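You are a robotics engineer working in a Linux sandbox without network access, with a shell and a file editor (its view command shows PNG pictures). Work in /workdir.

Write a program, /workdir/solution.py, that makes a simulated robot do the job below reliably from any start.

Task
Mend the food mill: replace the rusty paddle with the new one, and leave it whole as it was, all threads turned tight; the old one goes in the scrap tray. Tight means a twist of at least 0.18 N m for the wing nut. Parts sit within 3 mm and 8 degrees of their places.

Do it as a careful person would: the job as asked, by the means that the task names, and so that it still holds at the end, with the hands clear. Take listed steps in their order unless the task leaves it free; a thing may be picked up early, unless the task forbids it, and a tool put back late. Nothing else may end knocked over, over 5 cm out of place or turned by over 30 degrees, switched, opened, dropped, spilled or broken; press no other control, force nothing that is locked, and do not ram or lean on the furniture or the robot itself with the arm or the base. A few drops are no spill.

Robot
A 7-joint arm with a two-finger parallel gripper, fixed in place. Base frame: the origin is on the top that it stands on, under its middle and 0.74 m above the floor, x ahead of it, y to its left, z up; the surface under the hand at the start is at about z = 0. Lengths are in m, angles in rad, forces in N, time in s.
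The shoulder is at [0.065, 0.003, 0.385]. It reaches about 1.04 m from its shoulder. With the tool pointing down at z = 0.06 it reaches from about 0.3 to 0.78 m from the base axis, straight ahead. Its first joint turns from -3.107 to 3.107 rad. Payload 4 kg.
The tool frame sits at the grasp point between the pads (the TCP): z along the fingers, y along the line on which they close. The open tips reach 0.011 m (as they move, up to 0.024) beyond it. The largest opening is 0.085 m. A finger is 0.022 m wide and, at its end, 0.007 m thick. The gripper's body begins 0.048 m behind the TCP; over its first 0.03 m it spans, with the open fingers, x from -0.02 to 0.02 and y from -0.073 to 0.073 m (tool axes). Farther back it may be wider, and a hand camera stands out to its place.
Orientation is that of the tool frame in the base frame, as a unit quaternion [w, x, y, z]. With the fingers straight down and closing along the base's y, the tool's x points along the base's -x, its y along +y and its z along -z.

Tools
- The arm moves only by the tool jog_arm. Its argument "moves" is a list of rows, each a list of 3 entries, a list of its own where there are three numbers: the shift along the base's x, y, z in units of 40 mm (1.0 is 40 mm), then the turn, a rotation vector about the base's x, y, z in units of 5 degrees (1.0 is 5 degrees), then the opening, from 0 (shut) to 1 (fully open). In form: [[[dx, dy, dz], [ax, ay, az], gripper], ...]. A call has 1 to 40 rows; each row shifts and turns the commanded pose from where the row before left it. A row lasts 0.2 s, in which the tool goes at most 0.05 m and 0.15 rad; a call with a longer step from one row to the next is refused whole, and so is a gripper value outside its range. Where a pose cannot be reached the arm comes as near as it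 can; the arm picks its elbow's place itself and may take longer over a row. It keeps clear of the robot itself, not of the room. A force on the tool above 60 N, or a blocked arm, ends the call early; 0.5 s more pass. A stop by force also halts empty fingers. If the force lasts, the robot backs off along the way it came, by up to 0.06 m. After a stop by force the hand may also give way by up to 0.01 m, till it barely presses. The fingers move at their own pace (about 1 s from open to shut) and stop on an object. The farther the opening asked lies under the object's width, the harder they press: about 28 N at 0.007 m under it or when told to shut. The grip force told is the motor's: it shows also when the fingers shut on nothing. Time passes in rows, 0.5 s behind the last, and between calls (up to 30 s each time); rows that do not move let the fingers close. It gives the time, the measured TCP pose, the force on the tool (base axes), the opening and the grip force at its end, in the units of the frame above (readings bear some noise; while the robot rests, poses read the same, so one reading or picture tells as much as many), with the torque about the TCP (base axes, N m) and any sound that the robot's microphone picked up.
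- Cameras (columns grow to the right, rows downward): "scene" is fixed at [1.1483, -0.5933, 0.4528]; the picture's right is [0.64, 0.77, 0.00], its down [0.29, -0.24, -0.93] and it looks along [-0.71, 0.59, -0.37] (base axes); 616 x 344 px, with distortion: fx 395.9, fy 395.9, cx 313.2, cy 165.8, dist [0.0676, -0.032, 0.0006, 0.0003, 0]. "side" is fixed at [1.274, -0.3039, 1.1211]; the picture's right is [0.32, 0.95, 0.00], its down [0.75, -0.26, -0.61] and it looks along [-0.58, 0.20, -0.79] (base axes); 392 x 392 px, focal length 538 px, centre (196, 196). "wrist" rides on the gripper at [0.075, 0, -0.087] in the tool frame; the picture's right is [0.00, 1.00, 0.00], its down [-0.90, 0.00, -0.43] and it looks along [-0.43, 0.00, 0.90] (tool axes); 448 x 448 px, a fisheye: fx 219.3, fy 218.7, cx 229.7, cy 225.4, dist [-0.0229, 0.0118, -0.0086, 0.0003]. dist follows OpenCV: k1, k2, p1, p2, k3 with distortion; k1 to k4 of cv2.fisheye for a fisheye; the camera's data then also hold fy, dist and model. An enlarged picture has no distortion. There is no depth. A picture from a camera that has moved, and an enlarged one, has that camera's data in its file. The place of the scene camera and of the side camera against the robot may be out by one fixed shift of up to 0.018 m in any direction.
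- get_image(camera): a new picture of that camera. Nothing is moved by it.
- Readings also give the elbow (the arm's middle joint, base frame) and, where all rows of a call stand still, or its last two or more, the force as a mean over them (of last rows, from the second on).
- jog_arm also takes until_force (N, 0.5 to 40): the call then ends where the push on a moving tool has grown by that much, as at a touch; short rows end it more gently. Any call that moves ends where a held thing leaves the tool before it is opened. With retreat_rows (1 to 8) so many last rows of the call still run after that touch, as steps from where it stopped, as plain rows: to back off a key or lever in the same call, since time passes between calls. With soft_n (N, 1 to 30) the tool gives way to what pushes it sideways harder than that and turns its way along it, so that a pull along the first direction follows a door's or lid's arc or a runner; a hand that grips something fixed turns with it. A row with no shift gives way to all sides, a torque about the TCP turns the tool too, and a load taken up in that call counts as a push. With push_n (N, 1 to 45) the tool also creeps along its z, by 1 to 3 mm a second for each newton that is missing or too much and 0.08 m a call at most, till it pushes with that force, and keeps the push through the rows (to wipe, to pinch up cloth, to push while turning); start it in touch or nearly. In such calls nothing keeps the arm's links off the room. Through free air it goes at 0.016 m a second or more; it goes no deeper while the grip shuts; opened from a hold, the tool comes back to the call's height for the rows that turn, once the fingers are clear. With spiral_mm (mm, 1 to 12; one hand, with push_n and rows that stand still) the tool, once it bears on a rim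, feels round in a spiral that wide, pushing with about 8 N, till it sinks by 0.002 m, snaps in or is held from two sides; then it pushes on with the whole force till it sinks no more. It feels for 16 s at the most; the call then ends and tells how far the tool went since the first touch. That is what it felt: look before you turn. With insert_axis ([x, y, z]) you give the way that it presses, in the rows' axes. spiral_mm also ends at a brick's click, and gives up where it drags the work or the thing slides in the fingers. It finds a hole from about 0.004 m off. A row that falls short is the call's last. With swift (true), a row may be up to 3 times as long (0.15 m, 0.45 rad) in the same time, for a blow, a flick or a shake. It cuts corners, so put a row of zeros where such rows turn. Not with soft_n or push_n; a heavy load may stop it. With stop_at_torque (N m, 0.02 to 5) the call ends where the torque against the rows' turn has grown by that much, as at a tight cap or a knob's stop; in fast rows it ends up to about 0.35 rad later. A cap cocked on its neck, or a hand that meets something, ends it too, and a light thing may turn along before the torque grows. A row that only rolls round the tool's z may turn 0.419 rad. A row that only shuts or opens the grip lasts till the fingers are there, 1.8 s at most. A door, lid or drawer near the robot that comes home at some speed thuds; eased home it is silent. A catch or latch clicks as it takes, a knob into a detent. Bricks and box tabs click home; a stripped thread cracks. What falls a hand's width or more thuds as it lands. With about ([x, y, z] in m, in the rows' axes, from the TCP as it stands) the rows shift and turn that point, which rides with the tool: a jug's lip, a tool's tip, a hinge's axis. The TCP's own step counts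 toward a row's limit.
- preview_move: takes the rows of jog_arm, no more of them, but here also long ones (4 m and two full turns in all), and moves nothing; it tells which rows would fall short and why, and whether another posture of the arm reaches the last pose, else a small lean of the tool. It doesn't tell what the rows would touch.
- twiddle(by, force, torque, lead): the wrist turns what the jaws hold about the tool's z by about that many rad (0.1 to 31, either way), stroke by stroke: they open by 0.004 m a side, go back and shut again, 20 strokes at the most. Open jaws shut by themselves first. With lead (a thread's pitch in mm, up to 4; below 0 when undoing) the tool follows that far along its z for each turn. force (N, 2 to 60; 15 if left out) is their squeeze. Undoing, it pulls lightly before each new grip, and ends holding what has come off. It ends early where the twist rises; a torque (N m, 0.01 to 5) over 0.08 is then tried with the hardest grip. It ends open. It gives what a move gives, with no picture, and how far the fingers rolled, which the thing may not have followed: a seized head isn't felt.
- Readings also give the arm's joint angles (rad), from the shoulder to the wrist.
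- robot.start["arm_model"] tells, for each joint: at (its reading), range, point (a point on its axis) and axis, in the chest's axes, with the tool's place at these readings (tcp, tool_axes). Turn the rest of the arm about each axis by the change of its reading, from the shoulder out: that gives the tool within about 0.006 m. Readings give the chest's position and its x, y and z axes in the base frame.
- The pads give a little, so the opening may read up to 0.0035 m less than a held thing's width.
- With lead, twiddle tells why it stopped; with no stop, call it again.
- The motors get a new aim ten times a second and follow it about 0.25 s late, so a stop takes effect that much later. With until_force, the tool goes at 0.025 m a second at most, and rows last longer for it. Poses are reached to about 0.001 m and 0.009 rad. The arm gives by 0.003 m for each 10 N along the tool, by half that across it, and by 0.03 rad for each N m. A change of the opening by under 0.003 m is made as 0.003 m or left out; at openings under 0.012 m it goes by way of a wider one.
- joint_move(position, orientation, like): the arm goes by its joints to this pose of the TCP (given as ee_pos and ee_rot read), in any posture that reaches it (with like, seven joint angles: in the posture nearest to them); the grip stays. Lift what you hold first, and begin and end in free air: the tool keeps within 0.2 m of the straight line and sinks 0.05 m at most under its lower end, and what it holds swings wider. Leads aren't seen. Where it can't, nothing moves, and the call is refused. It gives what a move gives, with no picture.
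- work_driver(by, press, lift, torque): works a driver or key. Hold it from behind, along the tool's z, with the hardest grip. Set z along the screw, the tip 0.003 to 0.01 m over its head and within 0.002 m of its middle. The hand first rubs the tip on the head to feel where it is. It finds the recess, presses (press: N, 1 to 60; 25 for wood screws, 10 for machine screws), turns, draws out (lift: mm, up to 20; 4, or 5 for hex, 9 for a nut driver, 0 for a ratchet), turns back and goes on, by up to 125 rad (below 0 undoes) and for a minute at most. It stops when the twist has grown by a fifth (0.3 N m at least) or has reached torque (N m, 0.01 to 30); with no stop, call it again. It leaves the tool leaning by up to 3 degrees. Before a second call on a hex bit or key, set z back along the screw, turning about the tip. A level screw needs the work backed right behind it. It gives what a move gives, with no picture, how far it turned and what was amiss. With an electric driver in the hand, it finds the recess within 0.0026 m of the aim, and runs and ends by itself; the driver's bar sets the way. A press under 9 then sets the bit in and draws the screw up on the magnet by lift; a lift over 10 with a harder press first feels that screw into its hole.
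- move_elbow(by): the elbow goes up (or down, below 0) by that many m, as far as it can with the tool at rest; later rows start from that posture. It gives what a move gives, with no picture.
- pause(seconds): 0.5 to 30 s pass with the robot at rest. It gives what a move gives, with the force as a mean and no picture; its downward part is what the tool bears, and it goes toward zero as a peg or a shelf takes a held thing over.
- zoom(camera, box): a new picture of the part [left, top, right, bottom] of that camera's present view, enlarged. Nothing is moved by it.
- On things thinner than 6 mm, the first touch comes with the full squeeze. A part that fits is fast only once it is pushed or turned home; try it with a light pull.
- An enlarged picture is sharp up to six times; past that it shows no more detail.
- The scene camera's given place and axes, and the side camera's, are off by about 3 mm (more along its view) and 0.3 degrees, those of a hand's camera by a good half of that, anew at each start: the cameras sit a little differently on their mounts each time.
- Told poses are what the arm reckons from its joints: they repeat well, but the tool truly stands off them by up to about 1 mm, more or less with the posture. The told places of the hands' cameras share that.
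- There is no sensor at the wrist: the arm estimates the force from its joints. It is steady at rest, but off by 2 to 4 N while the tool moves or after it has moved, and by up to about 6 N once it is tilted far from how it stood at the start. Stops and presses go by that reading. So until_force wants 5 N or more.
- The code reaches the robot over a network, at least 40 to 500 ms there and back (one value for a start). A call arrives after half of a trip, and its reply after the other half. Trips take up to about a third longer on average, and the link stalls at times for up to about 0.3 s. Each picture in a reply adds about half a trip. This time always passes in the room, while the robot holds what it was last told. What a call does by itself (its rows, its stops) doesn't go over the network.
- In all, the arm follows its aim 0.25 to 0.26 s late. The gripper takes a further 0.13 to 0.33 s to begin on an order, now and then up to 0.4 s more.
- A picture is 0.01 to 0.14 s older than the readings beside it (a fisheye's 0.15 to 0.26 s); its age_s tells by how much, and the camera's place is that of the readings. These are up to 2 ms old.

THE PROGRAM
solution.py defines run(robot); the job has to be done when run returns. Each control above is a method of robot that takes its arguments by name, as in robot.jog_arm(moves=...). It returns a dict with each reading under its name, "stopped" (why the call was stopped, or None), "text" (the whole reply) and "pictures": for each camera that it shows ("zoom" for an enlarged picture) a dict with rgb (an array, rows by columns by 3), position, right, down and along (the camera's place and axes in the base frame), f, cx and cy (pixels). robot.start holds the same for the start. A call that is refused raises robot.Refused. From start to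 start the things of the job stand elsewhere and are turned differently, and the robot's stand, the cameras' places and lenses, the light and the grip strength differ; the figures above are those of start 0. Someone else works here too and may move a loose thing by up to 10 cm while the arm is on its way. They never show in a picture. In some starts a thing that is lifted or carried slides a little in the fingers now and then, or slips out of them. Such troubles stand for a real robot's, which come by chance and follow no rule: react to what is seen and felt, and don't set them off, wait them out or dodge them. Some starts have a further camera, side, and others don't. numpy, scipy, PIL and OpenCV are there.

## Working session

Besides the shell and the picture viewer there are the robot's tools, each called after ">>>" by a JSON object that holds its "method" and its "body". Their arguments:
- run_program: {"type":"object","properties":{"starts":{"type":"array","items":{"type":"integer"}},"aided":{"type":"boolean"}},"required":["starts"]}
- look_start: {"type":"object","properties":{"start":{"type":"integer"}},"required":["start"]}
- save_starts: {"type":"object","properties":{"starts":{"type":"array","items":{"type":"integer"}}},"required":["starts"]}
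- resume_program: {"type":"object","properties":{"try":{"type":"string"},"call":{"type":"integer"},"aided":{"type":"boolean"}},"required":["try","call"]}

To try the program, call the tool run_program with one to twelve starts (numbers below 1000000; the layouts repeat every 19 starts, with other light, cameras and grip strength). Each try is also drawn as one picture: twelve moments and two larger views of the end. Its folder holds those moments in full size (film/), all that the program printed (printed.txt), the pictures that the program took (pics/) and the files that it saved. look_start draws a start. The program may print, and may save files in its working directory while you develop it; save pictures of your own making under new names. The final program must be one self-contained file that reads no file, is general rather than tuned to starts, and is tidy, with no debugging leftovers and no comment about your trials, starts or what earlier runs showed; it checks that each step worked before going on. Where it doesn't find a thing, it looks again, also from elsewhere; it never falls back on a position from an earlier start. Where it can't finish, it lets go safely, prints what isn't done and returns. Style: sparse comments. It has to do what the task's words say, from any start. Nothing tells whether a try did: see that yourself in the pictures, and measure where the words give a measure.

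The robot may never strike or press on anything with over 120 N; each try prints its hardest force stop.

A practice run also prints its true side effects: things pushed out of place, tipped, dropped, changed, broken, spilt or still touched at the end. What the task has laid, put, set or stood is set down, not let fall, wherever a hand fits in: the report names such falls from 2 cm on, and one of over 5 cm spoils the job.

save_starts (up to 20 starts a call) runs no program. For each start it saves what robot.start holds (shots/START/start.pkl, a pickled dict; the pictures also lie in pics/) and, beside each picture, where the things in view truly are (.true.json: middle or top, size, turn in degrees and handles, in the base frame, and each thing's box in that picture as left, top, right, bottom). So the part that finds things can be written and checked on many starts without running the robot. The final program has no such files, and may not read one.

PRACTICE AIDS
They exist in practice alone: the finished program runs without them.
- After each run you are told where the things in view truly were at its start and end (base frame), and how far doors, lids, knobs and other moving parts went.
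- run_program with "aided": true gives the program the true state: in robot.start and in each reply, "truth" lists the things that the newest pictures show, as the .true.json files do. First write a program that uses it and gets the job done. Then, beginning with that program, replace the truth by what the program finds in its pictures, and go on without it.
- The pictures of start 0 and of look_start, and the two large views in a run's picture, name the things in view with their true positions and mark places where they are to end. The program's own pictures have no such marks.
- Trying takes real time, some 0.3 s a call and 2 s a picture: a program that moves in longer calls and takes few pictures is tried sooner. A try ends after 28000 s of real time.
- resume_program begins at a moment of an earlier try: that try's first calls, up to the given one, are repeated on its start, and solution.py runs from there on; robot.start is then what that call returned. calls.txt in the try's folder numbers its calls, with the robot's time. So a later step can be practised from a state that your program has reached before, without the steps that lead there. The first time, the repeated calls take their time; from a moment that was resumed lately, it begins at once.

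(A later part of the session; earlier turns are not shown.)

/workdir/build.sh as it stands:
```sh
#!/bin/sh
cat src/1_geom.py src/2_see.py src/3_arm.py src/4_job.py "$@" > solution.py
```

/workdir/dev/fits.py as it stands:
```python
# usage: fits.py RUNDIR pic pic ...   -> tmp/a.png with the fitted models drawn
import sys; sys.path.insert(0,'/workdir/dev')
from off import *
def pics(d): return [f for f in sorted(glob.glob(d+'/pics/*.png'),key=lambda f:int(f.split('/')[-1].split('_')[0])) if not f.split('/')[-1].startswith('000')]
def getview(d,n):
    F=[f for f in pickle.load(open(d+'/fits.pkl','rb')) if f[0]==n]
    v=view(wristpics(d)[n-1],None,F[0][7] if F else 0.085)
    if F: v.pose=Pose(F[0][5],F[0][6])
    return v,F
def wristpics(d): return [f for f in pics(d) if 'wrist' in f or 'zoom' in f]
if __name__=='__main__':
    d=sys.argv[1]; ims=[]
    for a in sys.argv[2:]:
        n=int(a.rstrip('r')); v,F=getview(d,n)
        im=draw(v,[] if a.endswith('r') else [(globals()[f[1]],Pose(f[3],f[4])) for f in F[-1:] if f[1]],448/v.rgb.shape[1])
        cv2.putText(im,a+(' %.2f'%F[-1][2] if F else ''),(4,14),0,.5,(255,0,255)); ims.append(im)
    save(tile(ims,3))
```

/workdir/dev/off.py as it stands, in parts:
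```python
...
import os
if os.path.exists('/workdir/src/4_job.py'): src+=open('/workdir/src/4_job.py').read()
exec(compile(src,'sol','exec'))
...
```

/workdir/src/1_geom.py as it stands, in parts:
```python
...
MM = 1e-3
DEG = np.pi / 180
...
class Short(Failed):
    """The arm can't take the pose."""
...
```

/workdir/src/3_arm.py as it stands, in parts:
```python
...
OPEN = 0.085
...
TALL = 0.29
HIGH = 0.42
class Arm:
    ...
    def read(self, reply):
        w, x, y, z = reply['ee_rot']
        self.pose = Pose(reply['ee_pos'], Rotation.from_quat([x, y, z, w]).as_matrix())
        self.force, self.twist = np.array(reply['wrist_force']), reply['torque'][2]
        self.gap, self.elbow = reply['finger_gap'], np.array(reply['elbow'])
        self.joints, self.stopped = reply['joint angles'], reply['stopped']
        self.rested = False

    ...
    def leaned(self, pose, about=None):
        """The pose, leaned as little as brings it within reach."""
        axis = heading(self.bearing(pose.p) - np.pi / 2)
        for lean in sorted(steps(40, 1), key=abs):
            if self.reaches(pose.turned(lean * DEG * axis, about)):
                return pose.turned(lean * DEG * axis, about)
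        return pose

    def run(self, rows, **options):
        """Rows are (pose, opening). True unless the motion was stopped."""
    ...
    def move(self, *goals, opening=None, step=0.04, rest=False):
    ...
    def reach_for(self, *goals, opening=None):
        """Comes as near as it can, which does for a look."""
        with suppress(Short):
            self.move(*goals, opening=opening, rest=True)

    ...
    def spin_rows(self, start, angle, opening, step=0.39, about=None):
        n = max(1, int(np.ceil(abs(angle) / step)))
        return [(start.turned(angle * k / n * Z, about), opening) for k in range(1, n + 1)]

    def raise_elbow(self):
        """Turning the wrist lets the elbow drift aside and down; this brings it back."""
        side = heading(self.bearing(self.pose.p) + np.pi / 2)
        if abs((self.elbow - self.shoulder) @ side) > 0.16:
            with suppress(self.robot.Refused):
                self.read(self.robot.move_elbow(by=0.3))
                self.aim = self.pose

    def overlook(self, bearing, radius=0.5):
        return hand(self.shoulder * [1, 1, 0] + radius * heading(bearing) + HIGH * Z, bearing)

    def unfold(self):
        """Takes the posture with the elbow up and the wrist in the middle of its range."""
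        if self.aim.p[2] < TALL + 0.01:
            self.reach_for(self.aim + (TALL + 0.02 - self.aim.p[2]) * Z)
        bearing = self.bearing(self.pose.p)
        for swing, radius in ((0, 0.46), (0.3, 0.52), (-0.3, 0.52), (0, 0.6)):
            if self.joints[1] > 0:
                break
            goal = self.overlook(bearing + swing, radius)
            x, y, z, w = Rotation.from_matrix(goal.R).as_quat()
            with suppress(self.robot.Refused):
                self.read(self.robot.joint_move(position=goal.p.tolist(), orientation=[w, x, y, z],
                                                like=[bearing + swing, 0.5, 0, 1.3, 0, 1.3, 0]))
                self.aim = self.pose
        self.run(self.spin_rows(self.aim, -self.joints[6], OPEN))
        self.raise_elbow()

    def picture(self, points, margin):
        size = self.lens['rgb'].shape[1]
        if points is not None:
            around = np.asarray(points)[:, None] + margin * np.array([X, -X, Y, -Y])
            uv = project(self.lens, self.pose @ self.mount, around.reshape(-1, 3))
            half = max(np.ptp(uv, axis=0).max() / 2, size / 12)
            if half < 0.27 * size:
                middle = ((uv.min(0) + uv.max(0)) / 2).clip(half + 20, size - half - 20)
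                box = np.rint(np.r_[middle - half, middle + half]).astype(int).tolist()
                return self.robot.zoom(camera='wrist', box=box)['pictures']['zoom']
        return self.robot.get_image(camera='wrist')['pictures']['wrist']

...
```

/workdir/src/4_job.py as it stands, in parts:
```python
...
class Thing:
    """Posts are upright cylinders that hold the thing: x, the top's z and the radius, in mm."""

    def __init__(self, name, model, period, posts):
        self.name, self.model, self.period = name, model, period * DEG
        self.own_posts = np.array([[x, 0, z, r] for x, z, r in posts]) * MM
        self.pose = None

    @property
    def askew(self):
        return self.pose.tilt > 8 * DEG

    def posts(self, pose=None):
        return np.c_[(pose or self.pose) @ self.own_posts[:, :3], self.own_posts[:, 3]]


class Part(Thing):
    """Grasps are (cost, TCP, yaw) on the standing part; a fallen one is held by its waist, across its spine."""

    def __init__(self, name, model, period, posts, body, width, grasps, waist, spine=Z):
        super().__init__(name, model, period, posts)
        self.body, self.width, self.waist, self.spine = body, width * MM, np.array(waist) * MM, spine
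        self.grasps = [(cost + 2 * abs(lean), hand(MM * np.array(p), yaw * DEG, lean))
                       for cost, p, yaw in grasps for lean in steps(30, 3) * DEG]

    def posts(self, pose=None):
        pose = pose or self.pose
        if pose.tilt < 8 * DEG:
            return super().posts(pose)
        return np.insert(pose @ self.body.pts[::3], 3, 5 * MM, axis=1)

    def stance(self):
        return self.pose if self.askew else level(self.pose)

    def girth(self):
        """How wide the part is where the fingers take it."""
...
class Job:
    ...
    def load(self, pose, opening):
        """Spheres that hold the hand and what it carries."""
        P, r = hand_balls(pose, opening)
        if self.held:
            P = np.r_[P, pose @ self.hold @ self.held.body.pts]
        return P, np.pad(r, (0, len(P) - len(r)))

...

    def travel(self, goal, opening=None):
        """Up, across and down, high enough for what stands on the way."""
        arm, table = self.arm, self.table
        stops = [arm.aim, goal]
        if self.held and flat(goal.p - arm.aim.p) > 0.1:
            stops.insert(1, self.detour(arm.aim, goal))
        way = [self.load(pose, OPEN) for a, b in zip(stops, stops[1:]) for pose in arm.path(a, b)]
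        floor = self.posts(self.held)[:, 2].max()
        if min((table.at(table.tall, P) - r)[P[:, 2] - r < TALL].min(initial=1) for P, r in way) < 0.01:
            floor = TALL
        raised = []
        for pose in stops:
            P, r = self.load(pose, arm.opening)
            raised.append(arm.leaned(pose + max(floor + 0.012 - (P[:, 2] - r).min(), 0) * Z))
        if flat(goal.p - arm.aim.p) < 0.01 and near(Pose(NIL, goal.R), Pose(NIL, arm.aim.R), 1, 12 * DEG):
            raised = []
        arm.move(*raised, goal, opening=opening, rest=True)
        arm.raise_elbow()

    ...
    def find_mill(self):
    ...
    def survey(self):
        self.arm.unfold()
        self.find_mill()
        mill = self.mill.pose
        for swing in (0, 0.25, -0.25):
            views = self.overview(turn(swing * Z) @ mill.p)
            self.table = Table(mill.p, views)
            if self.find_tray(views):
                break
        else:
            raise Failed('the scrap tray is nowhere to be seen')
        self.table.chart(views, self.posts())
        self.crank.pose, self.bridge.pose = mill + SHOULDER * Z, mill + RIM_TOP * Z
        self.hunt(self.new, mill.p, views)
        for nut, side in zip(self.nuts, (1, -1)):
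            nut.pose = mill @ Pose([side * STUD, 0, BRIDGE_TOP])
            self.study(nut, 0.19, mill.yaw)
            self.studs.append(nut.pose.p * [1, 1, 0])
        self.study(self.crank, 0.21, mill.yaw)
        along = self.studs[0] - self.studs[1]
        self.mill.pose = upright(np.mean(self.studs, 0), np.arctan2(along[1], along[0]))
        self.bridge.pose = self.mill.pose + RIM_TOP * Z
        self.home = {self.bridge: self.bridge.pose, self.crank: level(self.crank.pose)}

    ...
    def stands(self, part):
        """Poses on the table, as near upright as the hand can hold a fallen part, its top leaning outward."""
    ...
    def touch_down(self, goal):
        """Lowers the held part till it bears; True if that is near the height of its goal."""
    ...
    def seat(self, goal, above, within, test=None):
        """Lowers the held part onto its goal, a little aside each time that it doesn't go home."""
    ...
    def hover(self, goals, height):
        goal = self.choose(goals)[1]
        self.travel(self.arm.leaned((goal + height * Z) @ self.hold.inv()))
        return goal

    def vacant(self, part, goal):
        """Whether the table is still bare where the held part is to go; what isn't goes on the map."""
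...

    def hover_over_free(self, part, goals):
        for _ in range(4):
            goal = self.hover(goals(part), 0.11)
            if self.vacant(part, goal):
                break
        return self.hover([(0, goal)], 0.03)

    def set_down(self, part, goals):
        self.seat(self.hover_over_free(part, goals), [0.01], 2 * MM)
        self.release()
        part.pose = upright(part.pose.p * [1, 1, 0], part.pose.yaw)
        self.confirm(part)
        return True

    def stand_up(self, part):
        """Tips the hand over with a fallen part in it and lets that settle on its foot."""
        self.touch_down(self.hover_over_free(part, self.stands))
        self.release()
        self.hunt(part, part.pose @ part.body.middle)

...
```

```bash
cd /workdir && grep -n " j \[" runs/019_start1/log.txt | sed 's/F \[.*\] T [-0-9.]* //' | cut -c1-120; sed -n 200,330p runs/019_start1/log.txt | cut -c1-200
```

```text
25:[  37   71.2]   grip 0 gap 24.0 j [-0.59  0.92 -0.46  1.44  0.47  0.9  -1.84]
39:[  48   90.1]   grip 53 gap 53.2 j [-0.06  1.03 -0.24  1.59  0.35  0.63 -0.36]
48:[  57  104.0]   grip 0 gap 17.2 j [-0.37  0.74 -0.11  1.79  0.12  0.62 -0.59]
51:[  59  108.3]   grip 46 gap 46.4 j [-0.87  1.   -0.99  1.76  1.02  0.98  0.74]
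54:[  63  114.7]   grip 0 gap 15.6 j [-0.07  0.75  0.35  1.79 -0.39  0.67 -1.22]
56:[  65  120.2]   grip 46 gap 45.6 j [-0.8   0.93 -0.84  1.77  0.89  0.88  0.83]
59:[  69  126.4]   grip 0 gap 16.0 j [ 0.07  0.79  0.58  1.8  -0.62  0.74 -1.03]
61:[  71  131.3]   grip 46 gap 46.1 j [-0.76  0.88 -0.74  1.77  0.79  0.82  0.9 ]
64:[  77  139.3]   grip 0 gap 16.0 j [ 0.08  0.79  0.58  1.8  -0.62  0.74 -1.02]
66:[  79  143.8]   grip 46 gap 46.1 j [-0.76  0.89 -0.74  1.77  0.79  0.82  0.9 ]
69:[  83  150.3]   grip 0 gap 16.0 j [ 0.08  0.79  0.58  1.81 -0.62  0.74 -1.02]
71:[  85  155.5]   grip 46 gap 46.1 j [-0.76  0.88 -0.74  1.77  0.8   0.82  0.9 ]
74:[  89  161.8]   grip 0 gap 16.3 j [ 0.08  0.79  0.58  1.81 -0.63  0.74 -1.01]
76:[  91  166.5]   grip 46 gap 46.4 j [-0.74  0.87 -0.71  1.77  0.78  0.81  0.91]
79:[  95  172.9]   grip 0 gap 16.3 j [ 0.1   0.8   0.63  1.81 -0.67  0.75 -0.98]
81:[  97  177.9]   grip 46 gap 46.4 j [-0.74  0.87 -0.71  1.77  0.78  0.8   0.92]
84:[ 101  184.4]   grip 0 gap 16.3 j [ 0.1   0.8   0.63  1.81 -0.67  0.75 -0.98]
86:[ 103  189.4]   grip 46 gap 46.4 j [-0.74  0.87 -0.71  1.77  0.77  0.8   0.92]
89:[ 107  196.0]   grip 0 gap 16.3 j [ 0.12  0.81  0.66  1.8  -0.69  0.77 -0.96]
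91:[ 109  201.1]   grip 46 gap 46.4 j [-0.68  0.83 -0.61  1.77  0.67  0.76  1.  ]
94:[ 113  207.2]   grip 0 gap 16.3 j [ 0.2   0.85  0.79  1.81 -0.8   0.84 -0.87]
97:[ 117  213.7]   grip 46 gap 46.4 j [-0.54  0.77 -0.37  1.78  0.41  0.67  1.22]
100:[ 121  220.1]   grip 0 gap 16.3 j [ 0.23  0.87  0.84  1.81 -0.85  0.86 -0.83]
103:[ 125  226.6]   grip 46 gap 46.4 j [-0.57  0.78 -0.41  1.77  0.46  0.69  1.18]
106:[ 135  239.5]   grip 0 gap 16.3 j [-0.09  0.74  0.32  1.79 -0.35  0.66 -1.26]
109:[ 139  246.4]   grip 46 gap 46.4 j [-0.83  0.95 -0.89  1.76  0.92  0.91  0.8 ]
112:[ 143  252.9]   grip 0 gap 16.3 j [ 0.03  0.77  0.51  1.8  -0.53  0.72 -1.1 ]
127:[ 154  272.2]   grip 46 gap 46.4 j [-0.18  1.22 -0.46  1.17  0.59  0.87 -0.51]
136:[ 165  288.0]   grip 0 gap 16.8 j [-0.61  1.1  -0.4   1.    0.39  1.12 -0.55]
139:[ 167  292.4]   grip 46 gap 46.4 j [-0.78  1.27 -1.04  0.98  1.01  1.34  1.09]
142:[ 175  302.3]   grip 0 gap 16.0 j [-0.07  1.22  1.02  1.02 -0.96  1.33 -1.1 ]
144:[ 177  306.9]   grip 46 gap 46.1 j [-0.79  1.27 -1.03  0.99  1.01  1.32  1.08]
147:[ 183  314.9]   grip 0 gap 16.0 j [-0.07  1.22  1.01  1.03 -0.96  1.32 -1.09]
149:[ 185  319.7]   grip 46 gap 46.1 j [-0.79  1.27 -1.04  0.98  1.01  1.33  1.09]
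152:[ 193  329.3]   grip 0 gap 16.0 j [-0.06  1.21  1.02  1.05 -0.97  1.31 -1.08]
154:[ 195  334.4]   grip 46 gap 46.1 j [-0.79  1.27 -1.04  0.97  1.01  1.34  1.1 ]
157:[ 199  341.0]   grip 0 gap 16.0 j [-0.07  1.22  1.02  1.02 -0.97  1.33 -1.1 ]
159:[ 201  345.8]   grip 46 gap 46.4 j [-0.79  1.27 -1.04  0.98  1.01  1.33  1.09]
162:[ 205  352.3]   grip 0 gap 16.3 j [-0.07  1.22  1.02  1.03 -0.97  1.33 -1.09]
164:[ 207  356.9]   grip 46 gap 46.4 j [-0.79  1.27 -1.03  0.98  1.01  1.33  1.09]
167:[ 211  363.3]   grip 0 gap 16.3 j [-0.07  1.22  1.01  1.04 -0.97  1.32 -1.08]
169:[ 213  368.4]   grip 46 gap 46.4 j [-0.79  1.27 -1.04  0.98  1.01  1.33  1.09]
172:[ 219  376.8]   grip 0 gap 16.0 j [-0.07  1.22  1.02  1.03 -0.96  1.33 -1.1 ]
174:[ 221  381.7]   grip 46 gap 46.4 j [-0.79  1.27 -1.04  0.98  1.02  1.33  1.1 ]
177:[ 225  388.2]   grip 0 gap 16.3 j [-0.07  1.21  1.01  1.03 -0.96  1.32 -1.09]
179:[ 227  393.0]   grip 46 gap 46.4 j [-0.79  1.27 -1.04  0.98  1.02  1.34  1.09]
182:[ 231  399.6]   grip 0 gap 16.3 j [-0.07  1.21  1.01  1.04 -0.97  1.32 -1.09]
185:[ 235  406.1]   grip 46 gap 46.4 j [-0.78  1.27 -1.04  0.98  1.02  1.34  1.08]
188:[ 239  412.8]   grip 0 gap 16.3 j [-0.07  1.22  1.01  1.03 -0.96  1.33 -1.09]
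191:[ 243  419.2]   grip 46 gap 46.4 j [-0.78  1.27 -1.04  0.98  1.01  1.34  1.09]
194:[ 247  425.8]   grip 0 gap 16.3 j [-0.07  1.21  1.01  1.03 -0.96  1.33 -1.09]
197:[ 251  432.5]   grip 46 gap 46.4 j [-0.79  1.27 -1.04  0.98  1.02  1.33  1.08]
200:[ 255  438.9]   grip 0 gap 16.3 j [-0.07  1.21  1.01  1.04 -0.97  1.32 -1.09]
218:[ 280  487.3]   grip 0 gap 35.5 j [ 0.16  1.09 -0.46  1.57  0.78  0.72  0.53]
227:[ 301  534.1]   grip 55 gap 55.6 j [ 0.26  1.53 -0.09  2.23  0.65 -1.57  0.48]
237:[ 318  571.3]   grip 0 gap 17.2 j [ 0.66  1.01 -0.28  1.78 -2.1  -0.49  1.14]
251:[ 327  587.5]   grip 46 gap 46.1 j [-0.12  1.   -0.48  2.16 -1.11 -0.36  1.52]
260:[ 336  602.5]   grip 0 gap 28.1 j [-0.65  0.92 -0.52  1.56 -2.45 -0.76  2.17]
274:[ 345  617.0]   grip 57 gap 57.6 j [-0.48  0.9   0.18  2.22 -2.24  0.12  1.78]
285:[ 357  635.6]   grip 0 gap 16.0 j [-0.76  1.03 -0.73  1.43 -2.39 -0.98  2.72]
300:[ 367  653.4]   grip 45 gap 45.2 j [-0.63  1.38 -0.55  0.52 -2.61 -1.31  2.21]
316:[ 394  703.4]   grip 0 gap 16.0 j [-0.18  0.84 -0.59  2.21 -1.96 -0.46  2.54]
330:[ 404  721.2]   grip 45 gap 45.2 j [-0.73  1.01 -0.66  1.42 -2.45 -0.96  2.25]
339:[ 415  737.1]   grip 0 gap 28.1 j [-0.43  0.91  0.27  2.23 -2.03  0.18  1.57]
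354:[ 430  758.2]   grip 57 gap 57.6 j [-0.72  0.96 -0.64  1.56 -2.33 -0.81  2.1 ]
363:[ 441  774.0]   grip 0 gap 16.8 j [-0.27  1.28 -0.69  1.14 -2.33 -0.98  2.13]
382:[ 453  797.0]   grip 46 gap 45.6 j [-0.22  1.24 -0.54  1.15 -2.49 -0.92  2.73]
[ 255  438.9]   grip 0 gap 16.3 F [ 1.3  0.7 -0.5] T 0.06 j [-0.07  1.21  1.01  1.04 -0.97  1.32 -1.09]
[ 257  443.1]   pull True 141.0 16.3
[ 257  443.1] > lift 
[ 259  445.7]   match NUT 0.81 (642.1,-273.3,154.2 y-138.6 t0.3) pic 53
[ 259  445.7]   match NUT 0.84 (642.3,-272.9,154.7 y-138.5 t0.2) pic 53
[ 259  445.7]   hold [-0.04 -0.27 23.  ] axis [-0.   0.2] yaw -156.7 gap 16.3
[ 259  445.7] > set_down second wing nut
[ 260  449.9]     jog_arm {} n 21 [516.6  81.1 162.9] F [ 1.2 -0.2  0. ] T 0.06 gap 0.0 | stopped in row 15: the held thing left the tool; the commanded pose is now the measured on | heard: thud
[ 260  449.9] ! set_down Lost it slipped out of the fingers
[ 261  451.2] > hunt second wing nut
[ 269  462.8]   discover NUT_BODY [0.29 0.25 0.24 0.21] (583.2,30.9,10.4 y-87.8 t102.7) near [517.  81.   0.] pics [55, 56]
[ 273  471.7]   discover NUT_BODY [0.52 0.51 0.5  0.5 ] (531.5,175.6,8.0 y176.7 t97.8) near [532. 188.   0.] pics [57, 58]
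[ 274  471.7]   match NUT_BODY 0.58 (531.7,175.7,8.1 y176.9 t97.8) pic 59
[ 274  471.7] > take second wing nut
[ 276  480.6]   match NUT_BODY 0.50 (531.8,175.6,8.2 y179.2 t97.6) pic 60
[ 277  482.4]   settled [-0.32  0.04 -0.16] [ 0.26 -0.   -0.08] at (531.7,192.0,47.9 y90.2 t175.2) roll 68
[ 278  484.2]     jog_arm {'until_force': 9} n 6 [531.4 192.3  23.4] F [-0.9 -1.   0.6] T 0.15 gap 54.1 |  | 
[ 279  485.5]   settled [-0.02  0.04  0.04] [ 0.26 -0.   -0.08] at (531.7,192.0,23.9 y90.2 t175.2) roll 68
[ 280  487.3]   grip 0 gap 35.5 F [-0.9 -1.   0.8] T 0.15 j [ 0.16  1.09 -0.46  1.57  0.78  0.72  0.53]
[ 280  487.3] > lift 
[ 281  490.0] > stand_up second wing nut
[ 285  499.1]   TAKEN (537.4,192.8,4.0 y126.6 t27.0) pic 61
[ 289  507.6]   TAKEN (431.0,263.2,4.0 y156.6 t27.0) pic 62
[ 293  516.9]   TAKEN (501.4,264.8,4.0 y126.6 t27.0) pic 63
[ 297  524.6]   vacant (431.0,335.2,4.0 y156.6 t27.0) pic 64
[ 300  532.4]     jog_arm {'until_force': 6} n 19 [425.9 327.3  24. ] F [-1.4 -2.6  0.2] T 0.38 gap 35.2 | stopped in row 19: the force on the tool changed by as much as was asked; the commanded po | 
[ 300  532.4] > release 
[ 301  534.1]   grip 55 gap 55.6 F [-1.7 -2.5  0.5] T 0.34 j [ 0.26  1.53 -0.09  2.23  0.65 -1.57  0.48]
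[ 302  536.7] > hunt second wing nut
[ 310  554.8]   discover NUT_BODY [0.6 0.6 0.6 0.6] (429.5,335.0,0.3 y-13.4 t0.3) near [429. 336.   0.] pics [66, 67]
[ 311  554.8]   match NUT 0.93 (429.5,335.0,0.1 y-13.3 t0.1) pic 68
[ 311  554.8] > take second wing nut
[ 313  564.2]   match NUT 0.87 (428.9,335.2,0.2 y-13.3 t0.0) pic 69
[ 314  566.1]   settled [ 0.16 -0.4   0.44] [-0.08  0.11 -0.06] at (428.9,335.2,49.7 y-13.3 t168.0) roll -56
[ 315  568.0]     jog_arm {'until_force': 9} n 6 [428.8 334.8  25.6] F [-0.2  0.   0.3] T 0.19 gap 46.4 |  | 
[ 316  569.2]   settled [ 0.06 -0.5   0.34] [-0.08  0.11 -0.06] at (428.9,335.2,25.7 y-13.3 t168.0) roll -56
[ 317  569.2]   match NUT 0.75 (428.8,335.4,0.3 y-13.3 t0.0) pic 70
[ 318  571.3]   grip 0 gap 17.2 F [-0.2  0.6  0.9] T 0.17 j [ 0.66  1.01 -0.28  1.78 -2.1  -0.49  1.14]
[ 318  571.3] > lift 
[ 320  574.0]   match NUT 0.64 (429.1,335.6,35.8 y-13.3 t0.2) pic 71
[ 320  574.0]   match NUT 0.64 (429.1,335.6,35.8 y-13.3 t0.2) pic 71
[ 320  574.0]   hold [-5.93 -0.34 25.15] axis [11.9 -0.2] yaw -0.2 gap 17.2
[ 320  574.0] > set_down second wing nut
[ 322  579.0]   vacant (457.3,111.1,0.0 y30.0 t0.0) pic 72
[ 323  581.5] > seat 
[ 324  581.5]   match NUT 0.70 (457.7,111.1,29.9 y29.9 t0.2) pic 73
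[ 324  581.5]   match NUT 0.70 (457.8,111.1,30.1 y29.9 t0.2) pic 73
[ 324  581.5]   hold [-5.89 -0.33 25.1 ] axis [12.  -0.2] yaw -0.1 gap 17.2
[ 325  583.4]   settled [ 0.14 -0.22  0.23] [-0.13 -0.06 -0.02] at (458.0,111.0,35.8 y29.8 t168.0) roll 14
[ 326  585.7]     jog_arm {'until_force': 6} n 9 [458.1 110.7  26. ] F [-0.7 -0.4  0.2] T 0.15 gap 17.2 | stopped in row 8: the force on the tool changed by as much as was asked; the commanded pos | 
[ 326  585.7] > release 
[ 327  587.5]   grip 46 gap 46.1 F [-1.  -0.5 -0.2] T 0.15 j [-0.12  1.   -0.48  2.16 -1.11 -0.36  1.52]
[ 329  590.2]   match NUT 0.89 (458.1,110.9,0.1 y29.9 t0.0) pic 74
[ 329  590.2] > bring bridge
[ 329  590.2] > take bridge
[ 331  595.4]   match BRIDGE 0.70 (573.5,-204.5,98.0 y134.9 t0.7) pic 75
[ 332  597.3]   settled [-0.15  0.06 -0.08] [-0.12 -0.04 -0.24] at (573.5,-204.5,147.5 y-45.1 t174.0) roll -23
[ 333  599.1]     jog_arm {'until_force': 9} n 6 [ 573.3 -204.5  123.2] F [-0.9  0.6  1.5] T -0.01 gap 56.8 |  | 
[ 334  600.4]   settled [-0.15 -0.14  0.22] [-0.12 -0.04 -0.24] at (573.5,-204.5,123.5 y-45.1 t174.0) roll -23
[ 335  600.4]   match BRIDGE 0.60 (573.5,-204.3,98.0 y134.9 t0.2) pic 76
[ 336  602.5]   grip 0 gap 28.1 F [-0.7  0.2  1.9] T 0.0 j [-0.65  0.92 -0.52  1.56 -2.45 -0.76  2.17]
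[ 336  602.5] > lift 
[ 338  605.2]   match BRIDGE 0.64 (574.6,-203.3,133.6 y134.7 t0.2) pic 77
[ 338  605.2]   match BRIDGE 0.65 (574.6,-203.2,133.4 y134.7 t0.3) pic 77
[ 338  605.2]   hold [-2.65 -0.75 25.57] axis [6.1 0.2] yaw 179.9 gap 28.1
[ 338  605.2] > set_down bridge
[ 340  609.3]   vacant (349.3,-224.9,0.0 y120.0 t0.0) pic 78
[ 341  611.0] > seat 
[ 342  611.0]   match BRIDGE 0.69 (348.9,-225.0,30.4 y119.9 t0.3) pic 79
[ 342  611.0]   match BRIDGE 0.69 (348.9,-225.0,30.4 y119.9 t0.3) pic 79
[ 342  611.0]   hold [-2.66 -0.71 25.41] axis [6.  0.1] yaw 179.9 gap 28.1
[ 343  613.0]   settled [-0.43  0.41  0.45] [-0.2   0.07 -0.03] at (348.7,-225.2,35.5 y-60.1 t174.0) roll -22
[ 344  615.4]     jog_arm {'until_force': 6} n 9 [ 349.  -225.7   25.6] F [-2.2  0.1  4.8] T 0.09 gap 28.1 | stopped in row 8: the force on the tool changed by as much as was asked; the commanded pos 
[ 344  615.4] > release 
[ 345  617.0]   grip 57 gap 57.6 F [-2.2  0.7  1.4] T 0.12 j [-0.48  0.9   0.18  2.22 -2.24  0.12  1.78]
[ 347  619.6]   match BRIDGE 0.86 (350.0,-225.1,0.1 y119.8 t0.1) pic 80
[ 347  619.6] > study rusty paddle
[ 349  623.5]   match PADDLE 0.74 (572.9,-205.0,43.8 y74.9 t0.1) pic 81
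[ 349  623.5] > bring rusty paddle
[ 349  623.5] > take rusty paddle
[ 351  627.5]   match PADDLE 0.69 (573.3,-205.2,43.8 y74.9 t0.3) pic 82
[ 353  630.4]   settled [-0.24 -0.4  -0.12] [0.13 0.1  0.  ] at (573.3,-205.2,148.8 y-15.1 t180.0) roll 7
[ 354  632.2]     jog_arm {'until_force': 9} n 6 [ 573.2 -204.7  124.7] F [-1.3  0.6  1. ] T 0.18 gap 45.2 |  | 
[ 355  633.5]   settled [0.06 0.3  0.28] [0.13 0.1  0.  ] at (573.3,-205.2,124.8 y-15.1 t180.0) roll 7
[ 356  633.5]   match PADDLE 0.64 (573.5,-204.9,43.9 y74.9 t0.4) pic 83
[ 357  635.6]   grip 0 gap 16.0 F [-1.4  0.4  0.7] T 0.17 j [-0.76  1.03 -0.73  1.43 -2.39 -0.98  2.72]
[ 357  635.6] > lift 
[ 359  638.3]   match PADDLE 0.63 (573.2,-204.9,80.0 y75.0 t0.7) pic 84
[ 359  638.3]   match PADDLE 0.63 (573.2,-204.9,80.0 y75.0 t0.8) pic 84
[ 359  638.3]   hold [ 0.21  0.34 80.66] axis [-0.6 -0.7] yaw -90.0 gap 16.0
[ 359  638.3] > scrap rusty paddle
[ 361  642.8]   match TRAY 0.69 (679.9,-331.4,0.0 y-30.6 t0.0) pic 85
[ 363  644.9]   match TRAY 0.95 (680.1,-331.4,0.1 y-30.6 t0.1) pic 86
[ 363  644.9] > seat 
[ 364  644.9]   match PADDLE 0.70 (685.6,-344.1,38.0 y14.8 t1.3) pic 87
[ 364  644.9]   match PADDLE 0.72 (685.7,-344.3,37.9 y14.9 t1.5) pic 87
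[ 364  644.9]   hold [ 0.46  0.24 81.07] axis [-1.  -0.7] yaw -89.8 gap 16.0
[ 365  647.5]   settled [ 0.12  0.64 -0.06] [ 0.3 -0.1  0.3] at (684.3,-345.4,115.1 y-74.8 t178.6) roll -46
[ 366  651.8]     jog_arm {'until_force': 6} n 18 [ 684.7 -345.    84.9] F [-1.8  0.4  1.1] T 0.04 gap 16.0 | stopped in row 18: the force on the tool changed by as much as was asked; the commanded po
[ 366  651.8] > release 
[ 367  653.4]   grip 45 gap 45.2 F [-1.6  0.2  0.4] T 0.05 j [-0.63  1.38 -0.55  0.52 -2.61 -1.31  2.21]
[ 369  656.2]   match PADDLE 0.77 (685.7,-343.5,3.9 y15.3 t0.2) pic 88
[ 370  656.2]   match TRAY 0.94 (680.2,-331.4,0.2 y-30.7 t0.2) pic 89
[ 370  656.2] > bring new paddle
[ 370  656.2] > take new paddle
[ 374  664.5]   match PADDLE 0.06 (385.9,-15.6,0.4 y15.0 t0.1) pic 90
[ 376  667.7]   match PADDLE 0.07 (392.6,-15.7,0.4 y17.3 t0.1) pic 91
[ 376  667.7] > hunt new paddle
[ 382  675.2]   discover PADDLE_BODY [0.15 0.15 0.12 0.11] (424.3,48.6,52.4 y76.2 t105.2) near [381. -17.   0.] pics [93, 94]
[ 386  686.1]   discover PADDLE_BODY [0.67 0.67 0.67 0.67] (388.2,82.7,-0.5 y164.9 t0.2) near [393.  82.   0.] pics [95, 96]
[ 387  686.1]   match PADDLE 0.96 (388.1,82.8,0.2 y164.9 t0.1) pic 97
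[ 389  696.1]   match PADDLE 0.90 (388.5,83.0,0.0 y164.8 t0.3) pic 98
[ 390  698.1]   settled [ 0.3  -0.74 -0.41] [0.17 0.19 0.16] at (388.5,83.0,105.0 y44.8 t180.0) roll 31
[ 391  700.0]     jog_arm {'until_force': 9} n 6 [388.6  83.   80.8] F [-0.4  0.3  0.4] T 0.16 gap 45.2 |  | 
[ 392  701.2]   settled [ 0.3  -0.34  0.09] [0.11 0.04 0.16] at (388.5,83.0,81.0 y44.8 t180.0) roll 31
[ 393  701.2]   match PADDLE 0.84 (388.2,83.1,0.1 y164.7 t0.4) pic 99
[ 394  703.4]   grip 0 gap 16.0 F [-0.3  0.1  0.2] T 0.17 j [-0.18  0.84 -0.59  2.21 -1.96 -0.46  2.54]
[ 394  703.4] > lift 
[ 396  706.1]   match PADDLE 0.82 (388.3,83.5,36.3 y164.8 t0.7) pic 100
[ 396  706.1]   match PADDLE 0.86 (388.1,83.4,36.3 y164.6 t0.6) pic 100
[ 396  706.1]   hold [-0.79 -0.83 80.73] axis [-0.4  0.4] yaw -119.9 gap 16.0
[ 396  706.1] > fit new paddle
[ 397  711.9] > seat 
[ 398  711.9]   match PADDLE 0.79 (573.5,-205.1,74.0 y74.9 t0.2) pic 101
[ 398  711.9]   match PADDLE 0.81 (573.4,-205.1,74.0 y74.8 t0.2) pic 101
[ 398  711.9]   hold [-0.98 -0.86 80.75] axis [-0.3  0.4] yaw -119.8 gap 16.0
[ 401  715.3]   settled [-0.22 -0.07 -0.45] [ 0.08  0.03 -0.05] at (573.7,-205.9,144.7 y-44.9 t179.5) roll -23
[ 402  718.6]     jog_arm {'until_force': 6} n 13 [ 573.9 -205.6  124.5] F [0.8 0.9 0.5] T 0.1 gap 15.6 | stopped in row 13: the force on the tool changed by as much as was asked; the commanded po | 
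[ 403  719.6]   home True -0.2 [0.8 0.9 0.5]
[ 403  719.6] > release 
[ 404  721.2]   grip 45 gap 45.2 F [-0.7  0.6  0.9] T 0.19 j [-0.73  1.01 -0.66  1.42 -2.45 -0.96  2.25]
```

```bash
cd /workdir && sed -n 285,341p runs/019_start4/log.txt | cut -c1-200
```

```text
[ 305  510.5]   settled [-0.26  0.12  0.14] [-0.22 -0.1  -0.28] at (537.3,98.1,144.4 y-15.4 t179.7) roll -27
[ 306  513.9]     jog_arm {'until_force': 6} n 14 [537.8  98.9 124. ] F [ 1.4 -1.7 -0.3] T -0.01 gap 15.8 | stopped in row 14: the force on the tool changed by as much as was asked; the commanded po |
[ 307  514.9]   home True -0.4 [ 1.5 -1.8 -0.5]
[ 307  514.9] > release 
[ 308  516.4]   grip 45 gap 45.4 F [ 0.9 -1.8 -0.6] T -0.1 j [-0.05  0.84 -0.41  1.69  0.47  0.72 -0.87]
[ 310  519.0]   match PADDLE 0.87 (538.4,97.8,43.7 y-15.3 t0.2) pic 77
[ 310  519.0] > bring bridge
[ 310  519.0] > take bridge
[ 312  524.5]   match BRIDGE 0.90 (374.1,-317.8,-0.1 y-59.8 t0.0) pic 78
[ 313  526.3]   settled [-0.85 -0.21  0.88] [-0.06 -0.1  -0.04] at (374.1,-317.8,49.4 y-59.8 t180.0) roll -14
[ 314  528.1]     jog_arm {'until_force': 9} n 6 [ 373.6 -318.    25.9] F [ 0.8 -1.3  0.2] T -0.11 gap 57.2 |  | 
[ 319  532.4]   settled [-0.65 -0.21  0.18] [ 0.21  0.14 -0.04] at (374.1,-317.8,25.4 y-59.8 t180.0) roll -14
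[ 321  533.2]   match BRIDGE 0.04 (373.2,-321.5,-0.2 y-60.5 t0.3) pic 79
[ 322  535.0] > hunt bridge
[ 328  543.2]   discover BRIDGE_BODY [0.93 0.93 0.93 0.93] (406.3,-253.8,10.2 y120.2 t178.6) near [ 374. -318.   -0.] pics [81, 82]
[ 329  543.2]   match BRIDGE 0.95 (406.3,-253.9,0.1 y120.2 t0.1) pic 83
[ 331  550.3]   match BRIDGE 0.88 (406.7,-254.3,-0.1 y120.2 t0.1) pic 84
[ 332  552.3]   settled [-0.25 -0.52  0.19] [-0.16 -0.04  0.06] at (406.7,-254.3,49.4 y-59.8 t180.0) roll -24
[ 333  554.3]     jog_arm {'until_force': 9} n 6 [ 408.1 -256.8   33.1] F [ 0.2 -3.   1.4] T -0.15 gap 57.2 | stopped in row 6: the force on the tool changed by as much as was asked; the commanded pos
[ 334  555.9] > hunt bridge
[ 340  563.5]   discover BRIDGE_BODY [0.83 0.83 0.83 0.83] (406.4,-254.0,10.1 y120.3 t174.7) near [ 406. -253.    0.] pics [86, 87]
[ 341  563.5]   match BRIDGE 0.94 (406.3,-253.9,-0.0 y120.2 t0.1) pic 88
[ 343  570.7]   match BRIDGE 0.91 (406.6,-254.3,-0.2 y120.2 t0.1) pic 89
[ 345  573.2]   settled [-0.36  0.4   0.4 ] [-0.2   0.11  0.07] at (406.6,-254.3,49.3 y-59.8 t180.0) roll -24
[ 346  575.2]     jog_arm {'until_force': 9} n 6 [ 407.5 -255.6   33.4] F [ 1.2 -1.5  1.1] T -0.11 gap 57.2 | stopped in row 6: the force on the tool changed by as much as was asked; the commanded pos
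[ 347  576.8] > hunt bridge
[ 353  584.4]   discover BRIDGE_BODY [0.82 0.82 0.82 0.82] (407.4,-253.5,0.1 y120.3 t5.0) near [ 406. -253.    0.] pics [91, 92]
[ 354  584.4]   match BRIDGE 0.95 (406.3,-253.8,-0.1 y120.2 t0.1) pic 93
[ 356  591.6]   match BRIDGE 0.90 (406.5,-253.8,-0.2 y120.2 t0.0) pic 94
[ 358  594.2]   settled [-0.38  0.44 -0.47] [-0.1   0.06 -0.1 ] at (406.5,-253.8,49.3 y-59.8 t180.0) roll -24
[ 359  596.5]     jog_arm {'until_force': 9} n 6 [ 411.2 -257.6   31. ] F [ 0.7 -1.6  1.2] T -0.13 gap 57.2 | stopped in row 6: the force on the tool changed by as much as was asked; the commanded pos
[ 360  598.1] > hunt bridge
[ 366  605.6]   discover BRIDGE_BODY [0.83 0.83 0.83 0.82] (406.5,-253.8,10.0 y-59.7 t174.3) near [ 406. -253.    0.] pics [96, 97]
[ 367  605.6]   match BRIDGE 0.95 (406.4,-253.6,-0.0 y-59.8 t0.1) pic 98
[ 369  612.8]   match BRIDGE 0.89 (406.7,-254.3,-0.1 y-59.8 t0.0) pic 99
[ 370  614.6]   settled [-0.41  0.41 -0.72] [-0.14  0.21  0.22] at (406.7,-254.3,49.4 y-59.8 t180.0) roll -24
[ 371  616.5]     jog_arm {'until_force': 9} n 6 [ 408.9 -256.8   32.6] F [ 0.6 -1.8  1.6] T -0.07 gap 57.2 | stopped in row 6: the force on the tool changed by as much as was asked; the commanded pos
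[ 372  618.1] > hunt bridge
[ 378  625.6]   discover BRIDGE_BODY [0.83 0.83 0.83 0.83] (407.3,-253.3,-0.1 y120.3 t5.2) near [ 407. -254.    0.] pics [101, 102]
[ 379  625.6]   match BRIDGE 0.95 (406.6,-253.8,0.0 y120.2 t0.1) pic 103
[ 381  632.3]   match BRIDGE 0.89 (406.6,-254.2,0.1 y120.2 t0.0) pic 104
[ 382  634.0]   settled [-0.52  0.3  -0.87] [-0.03  0.41  0.47] at (406.6,-254.2,49.6 y-59.8 t180.0) roll -24
[ 383  635.9]     jog_arm {'until_force': 9} n 6 [ 407.3 -255.6   33.6] F [ 1.1 -2.   0.9] T -0.13 gap 57.2 | stopped in row 6: the force on the tool changed by as much as was asked; the commanded pos
[ 384  637.5] > hunt bridge
[ 390  645.0]   discover BRIDGE_BODY [0.83 0.83 0.83 0.83] (406.3,-254.1,9.9 y-59.7 t174.6) near [ 407. -254.    0.] pics [106, 107]
[ 391  645.0]   match BRIDGE 0.95 (406.1,-253.7,-0.1 y-59.8 t0.1) pic 108
[ 393  651.5]   match BRIDGE 0.90 (406.7,-254.2,-0.1 y-59.8 t0.1) pic 109
[ 395  654.0]   settled [-0.36  0.19 -0.03] [ 0.1  -0.06  0.05] at (406.7,-254.2,49.4 y-59.8 t180.0) roll -24
[ 396  656.1]     jog_arm {'until_force': 9} n 6 [ 409.  -257.2   32.3] F [ 1.7 -2.   0. ] T -0.03 gap 57.2 | stopped in row 6: the force on the tool changed by as much as was asked; the commanded pos
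[ 397  657.6] > hunt bridge
[ 403  665.2]   discover BRIDGE_BODY [0.84 0.84 0.84 0.84] (407.2,-253.6,-0.3 y-59.7 t5.3) near [ 407. -254.    0.] pics [111, 112]
[ 404  665.2]   match BRIDGE 0.95 (406.5,-253.9,0.0 y-59.8 t0.1) pic 113
[ 404  665.2] ! take Failed the fingers find no hold on the bridge
[ 404  665.2] ! bring Failed the fingers find no hold on the bridge
[ 404  665.2] > withdraw 
[ 405  670.6] end; cpu 57
```

```bash
cd /workdir
python dev/fits.py runs/019_start1 59 60 61r 62r 63r 64r 65r 66 68
```

```text
(no output)
```

View /workdir/tmp/a.png

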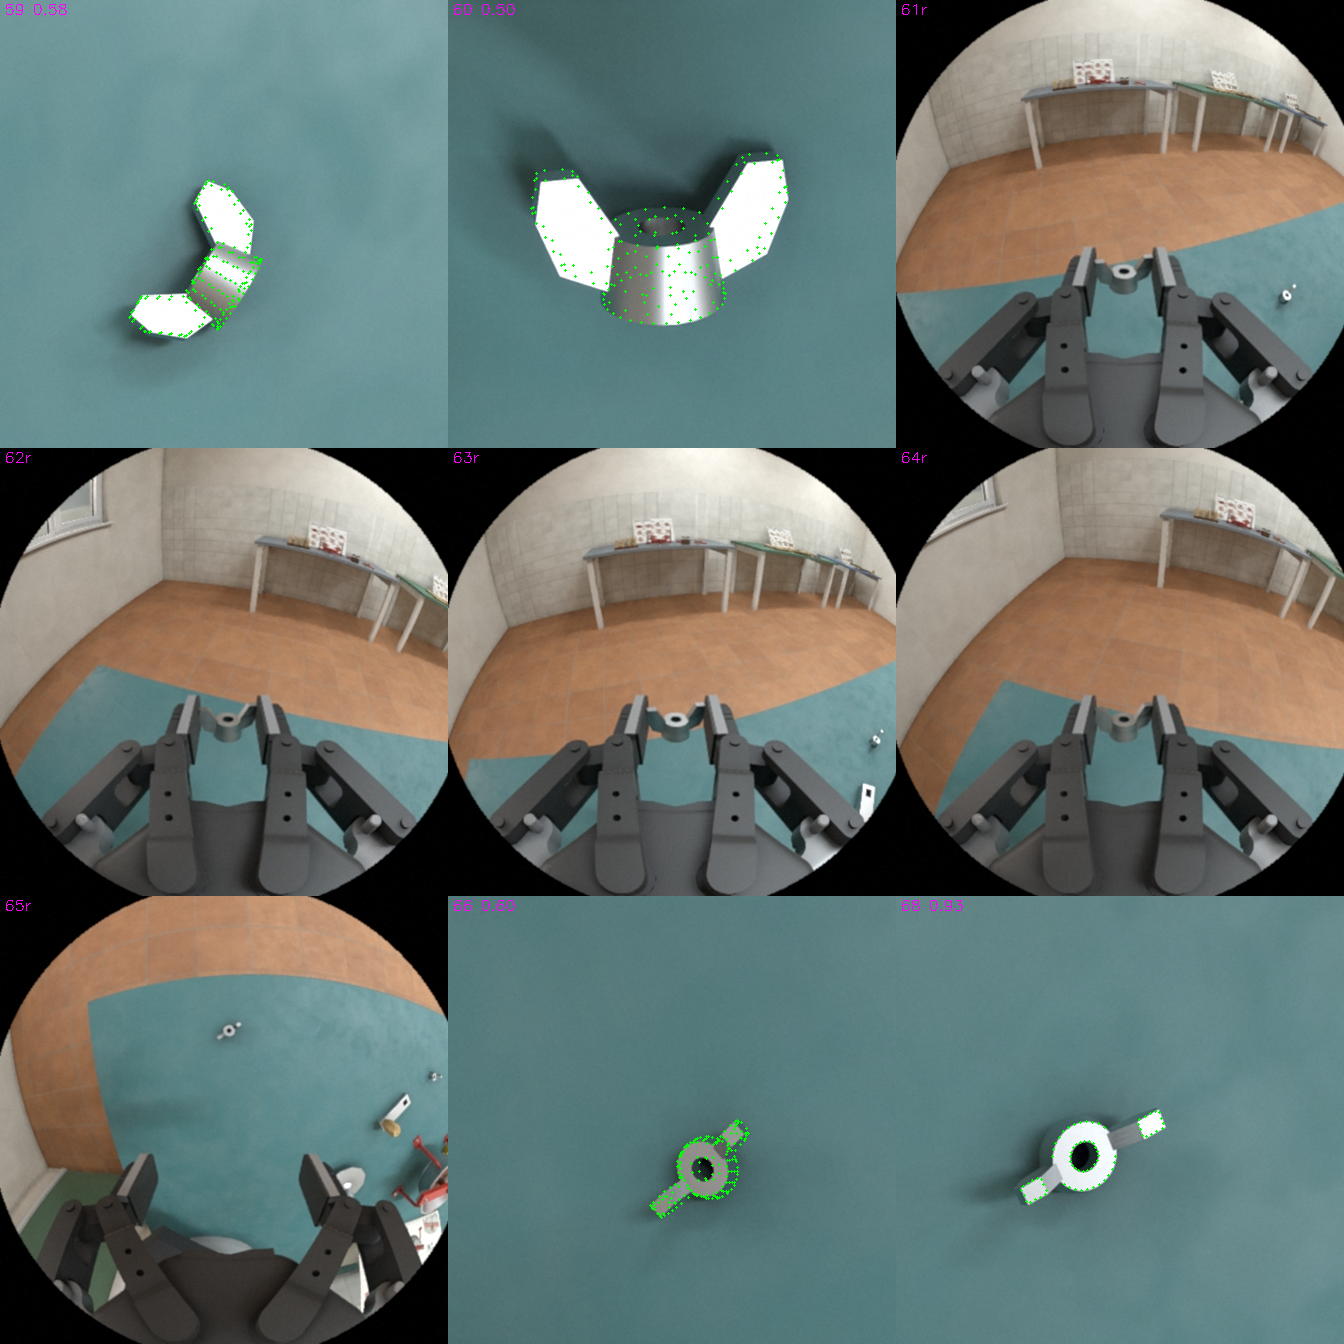

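```bash
cd /workdir && python - <<'E'
import pickle,numpy as np
for s in range(19):
    d=pickle.load(open(f'shots/{s}/start.pkl','rb'))
    print(s,np.round(d['joint angles'],2),np.round(d['ee_pos'],2),np.round(d['elbow'],2))
print(d['arm_model']['range'])
E
grep -h "REFUSED\|refus" runs/01[45]_start1[36]/*.txt | head -5 | cut -c1-400; ls runs/014_start13
```

```text
0 [ 2.07 -0.7   1.37  1.76  0.69  1.56  2.37] [ 0.42 -0.01  0.4 ] [ 0.2  -0.23  0.71]
1 [-0.86  0.3   0.05  1.61 -0.02  1.23 -2.23] [ 0.32 -0.33  0.37] [ 0.14 -0.1   0.79]
2 [ 0.59  0.6  -0.16  1.3   0.09  1.25  2.4 ] [0.48 0.34 0.32] [0.26 0.13 0.73]
3 [-0.57  0.38 -1.17  1.61  0.36  1.39  2.5 ] [0.43 0.1  0.41] [ 0.18 -0.09  0.78]
4 [-0.21  0.44 -0.82  1.66  0.35  1.18  2.45] [0.45 0.15 0.34] [ 0.23 -0.04  0.77]
5 [-0.5   0.42  0.34  1.38 -0.14  1.36 -2.3 ] [ 0.42 -0.31  0.39] [ 0.21 -0.09  0.77]
6 [-0.03  0.6  -0.71  1.47  0.4   1.23  2.42] [0.51 0.19 0.32] [ 0.29 -0.01  0.74]
7 [-0.61  0.5   0.18  1.42 -0.09  1.23 -2.35] [ 0.44 -0.33  0.34] [ 0.22 -0.12  0.75]
8 [-1.22  0.47  0.09  1.55 -0.04  1.12 -1.82] [ 0.2  -0.45  0.31] [ 0.12 -0.18  0.76]
9 [-0.18  0.35 -0.74  1.64  0.24  1.25  2.53] [0.44 0.15 0.37] [ 0.2  -0.03  0.78]
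10 [ 0.22  0.49 -0.51  1.41  0.24  1.3   2.4 ] [0.47 0.25 0.37] [0.25 0.04 0.76]
11 [-1.81  0.45  0.07  1.53 -0.04  1.16 -1.25] [-0.07 -0.45  0.33] [ 0.01 -0.18  0.76]
12 [-0.51  0.55 -0.94  1.51  0.45  1.31  2.66] [0.51 0.03 0.36] [ 0.24 -0.11  0.75]
13 [ 1.71  0.44 -0.13  1.51  0.06  1.2   1.29] [-0.05  0.46  0.34] [0.04 0.18 0.77]
14 [-0.38  0.7  -0.98  1.5   0.59  1.26  2.47] [0.54 0.09 0.31] [ 0.3  -0.11  0.71]
15 [-0.54  0.46  0.28  1.3  -0.13  1.4  -2.32] [ 0.44 -0.32  0.4 ] [ 0.22 -0.1   0.76]
16 [ 1.48  0.38 -0.09  1.5   0.04  1.26  1.56] [0.07 0.45 0.37] [0.08 0.15 0.78]
17 [ 2.23 -0.84  1.34  1.61  0.82  1.72  2.29] [ 0.46 -0.    0.41] [ 0.26 -0.24  0.67]
18 [ 1.34  0.37 -0.12  1.54  0.05  1.24  1.67] [0.12 0.44 0.36] [0.1  0.15 0.78]
[[-3.05433, 3.05433], [-2.19911, 2.19911], [-3.05433, 3.05433], [0.03491, 2.53073], [-3.05433, 3.05433], [-2.04204, 2.04204], [-3.05433, 3.05433]]
    raise Refused(got["refused"])ls: cannot access 'runs/014_start13': No such file or directory
```

```bash
cd /workdir && grep -h -A3 "raise Refused" runs/01[45]_start1[36]/*.txt | cut -c1-500; python - <<'E'
import re
p='src/3_arm.py'; s=open(p).read()
a=s.index('    def unfold(self):'); b=s.index('    def picture(')
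s=s[:a]+'''    @property
    def flipped(self):
        return self.pose.tilt > 140 * DEG and (self.joints[1] < 0 or abs(self.joints[4]) > 1.7)

    def unfold(self):
        """Goes back to the usual posture, high over the table, if the shoulder or the wrist has flipped."""
        for swing, radius in ((0, 0.46), (0.3, 0.52), (-0.3, 0.52), (0, 0.6)):
            if not self.flipped:
                return
            self.reach_for(self.leaned(self.aim + (HIGH - self.aim.p[2]) * Z))
            bearing = np.clip(self.bearing(self.pose.p), -1.2, 1.2) + swing
            goal = self.overlook(bearing, radius)
            x, y, z, w = Rotation.from_matrix(goal.R).as_quat()
            with suppress(self.robot.Refused):
                self.read(self.robot.joint_move(position=goal.p.tolist(), orientation=[w, x, y, z],
                                                like=[bearing, 0.5, 0, 1.3, 0, 1.3, 0]))
                self.aim = self.pose

    def wake(self):
        """Opens the hand high over the table, with the wrist in the middle of its range."""
        if self.aim.p[2] < TALL + 0.01:
            self.reach_for(self.aim + (TALL + 0.02 - self.aim.p[2]) * Z)
        self.unfold()
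        self.run(self.spin_rows(self.aim, -self.joints[6], OPEN))
        self.raise_elbow()

'''+s[b:]
open(p,'w').write(s)

p='src/4_job.py'; s=open(p).read()
s=s.replace("        self.arm.unfold()\n        self.find_mill()","        self.arm.wake()\n        self.find_mill()")
s=s.replace('''    def travel(self, goal, opening=None):
        """Up, across and down, high enough for what stands on the way."""
''','''    def route(self, goal):
        """Up, across and down, high enough for what stands on the way."""
''')
s=s.replace('''            raised = []
        arm.move(*raised, goal, opening=opening, rest=True)
        arm.raise_elbow()
''','''            return [goal]
        return raised + [goal]

    def travel(self, goal, opening=None):
        arm = self.arm
        for again in (False, True):
            arm.unfold()
            with suppress(Short):
                arm.move(*self.route(goal), opening=opening, rest=True)
                arm.raise_elbow()
                if again or not arm.flipped:
                    return
        raise Short('the hand fell short of its goal')
''')
s=s.replace('''        self.touch_down(self.hover_over_free(part, self.stands))
''','''        self.touch_down(self.hover(self.stands(part), 0.03))
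''')
s=s.replace('''    def hover_over_free(self, part, goals):
        for _ in range(4):
            goal = self.hover(goals(part), 0.11)
            if self.vacant(part, goal):
                break
        return self.hover([(0, goal)], 0.03)

    def set_down(self, part, goals):
        self.seat(self.hover_over_free(part, goals), [0.01], 2 * MM)
''','''    def set_down(self, part, goals):
        for _ in range(4):
            goal = self.hover(goals(part), 0.11)
            if self.vacant(part, goal):
                break
        self.hover([(0, goal)], 0.03)
        self.seat(goal, [0.01], 2 * MM)
''')
open(p,'w').write(s)
E
```

```text
Refused: it found no way there; nothing moved
--
Refused: it found no way there; nothing moved
```

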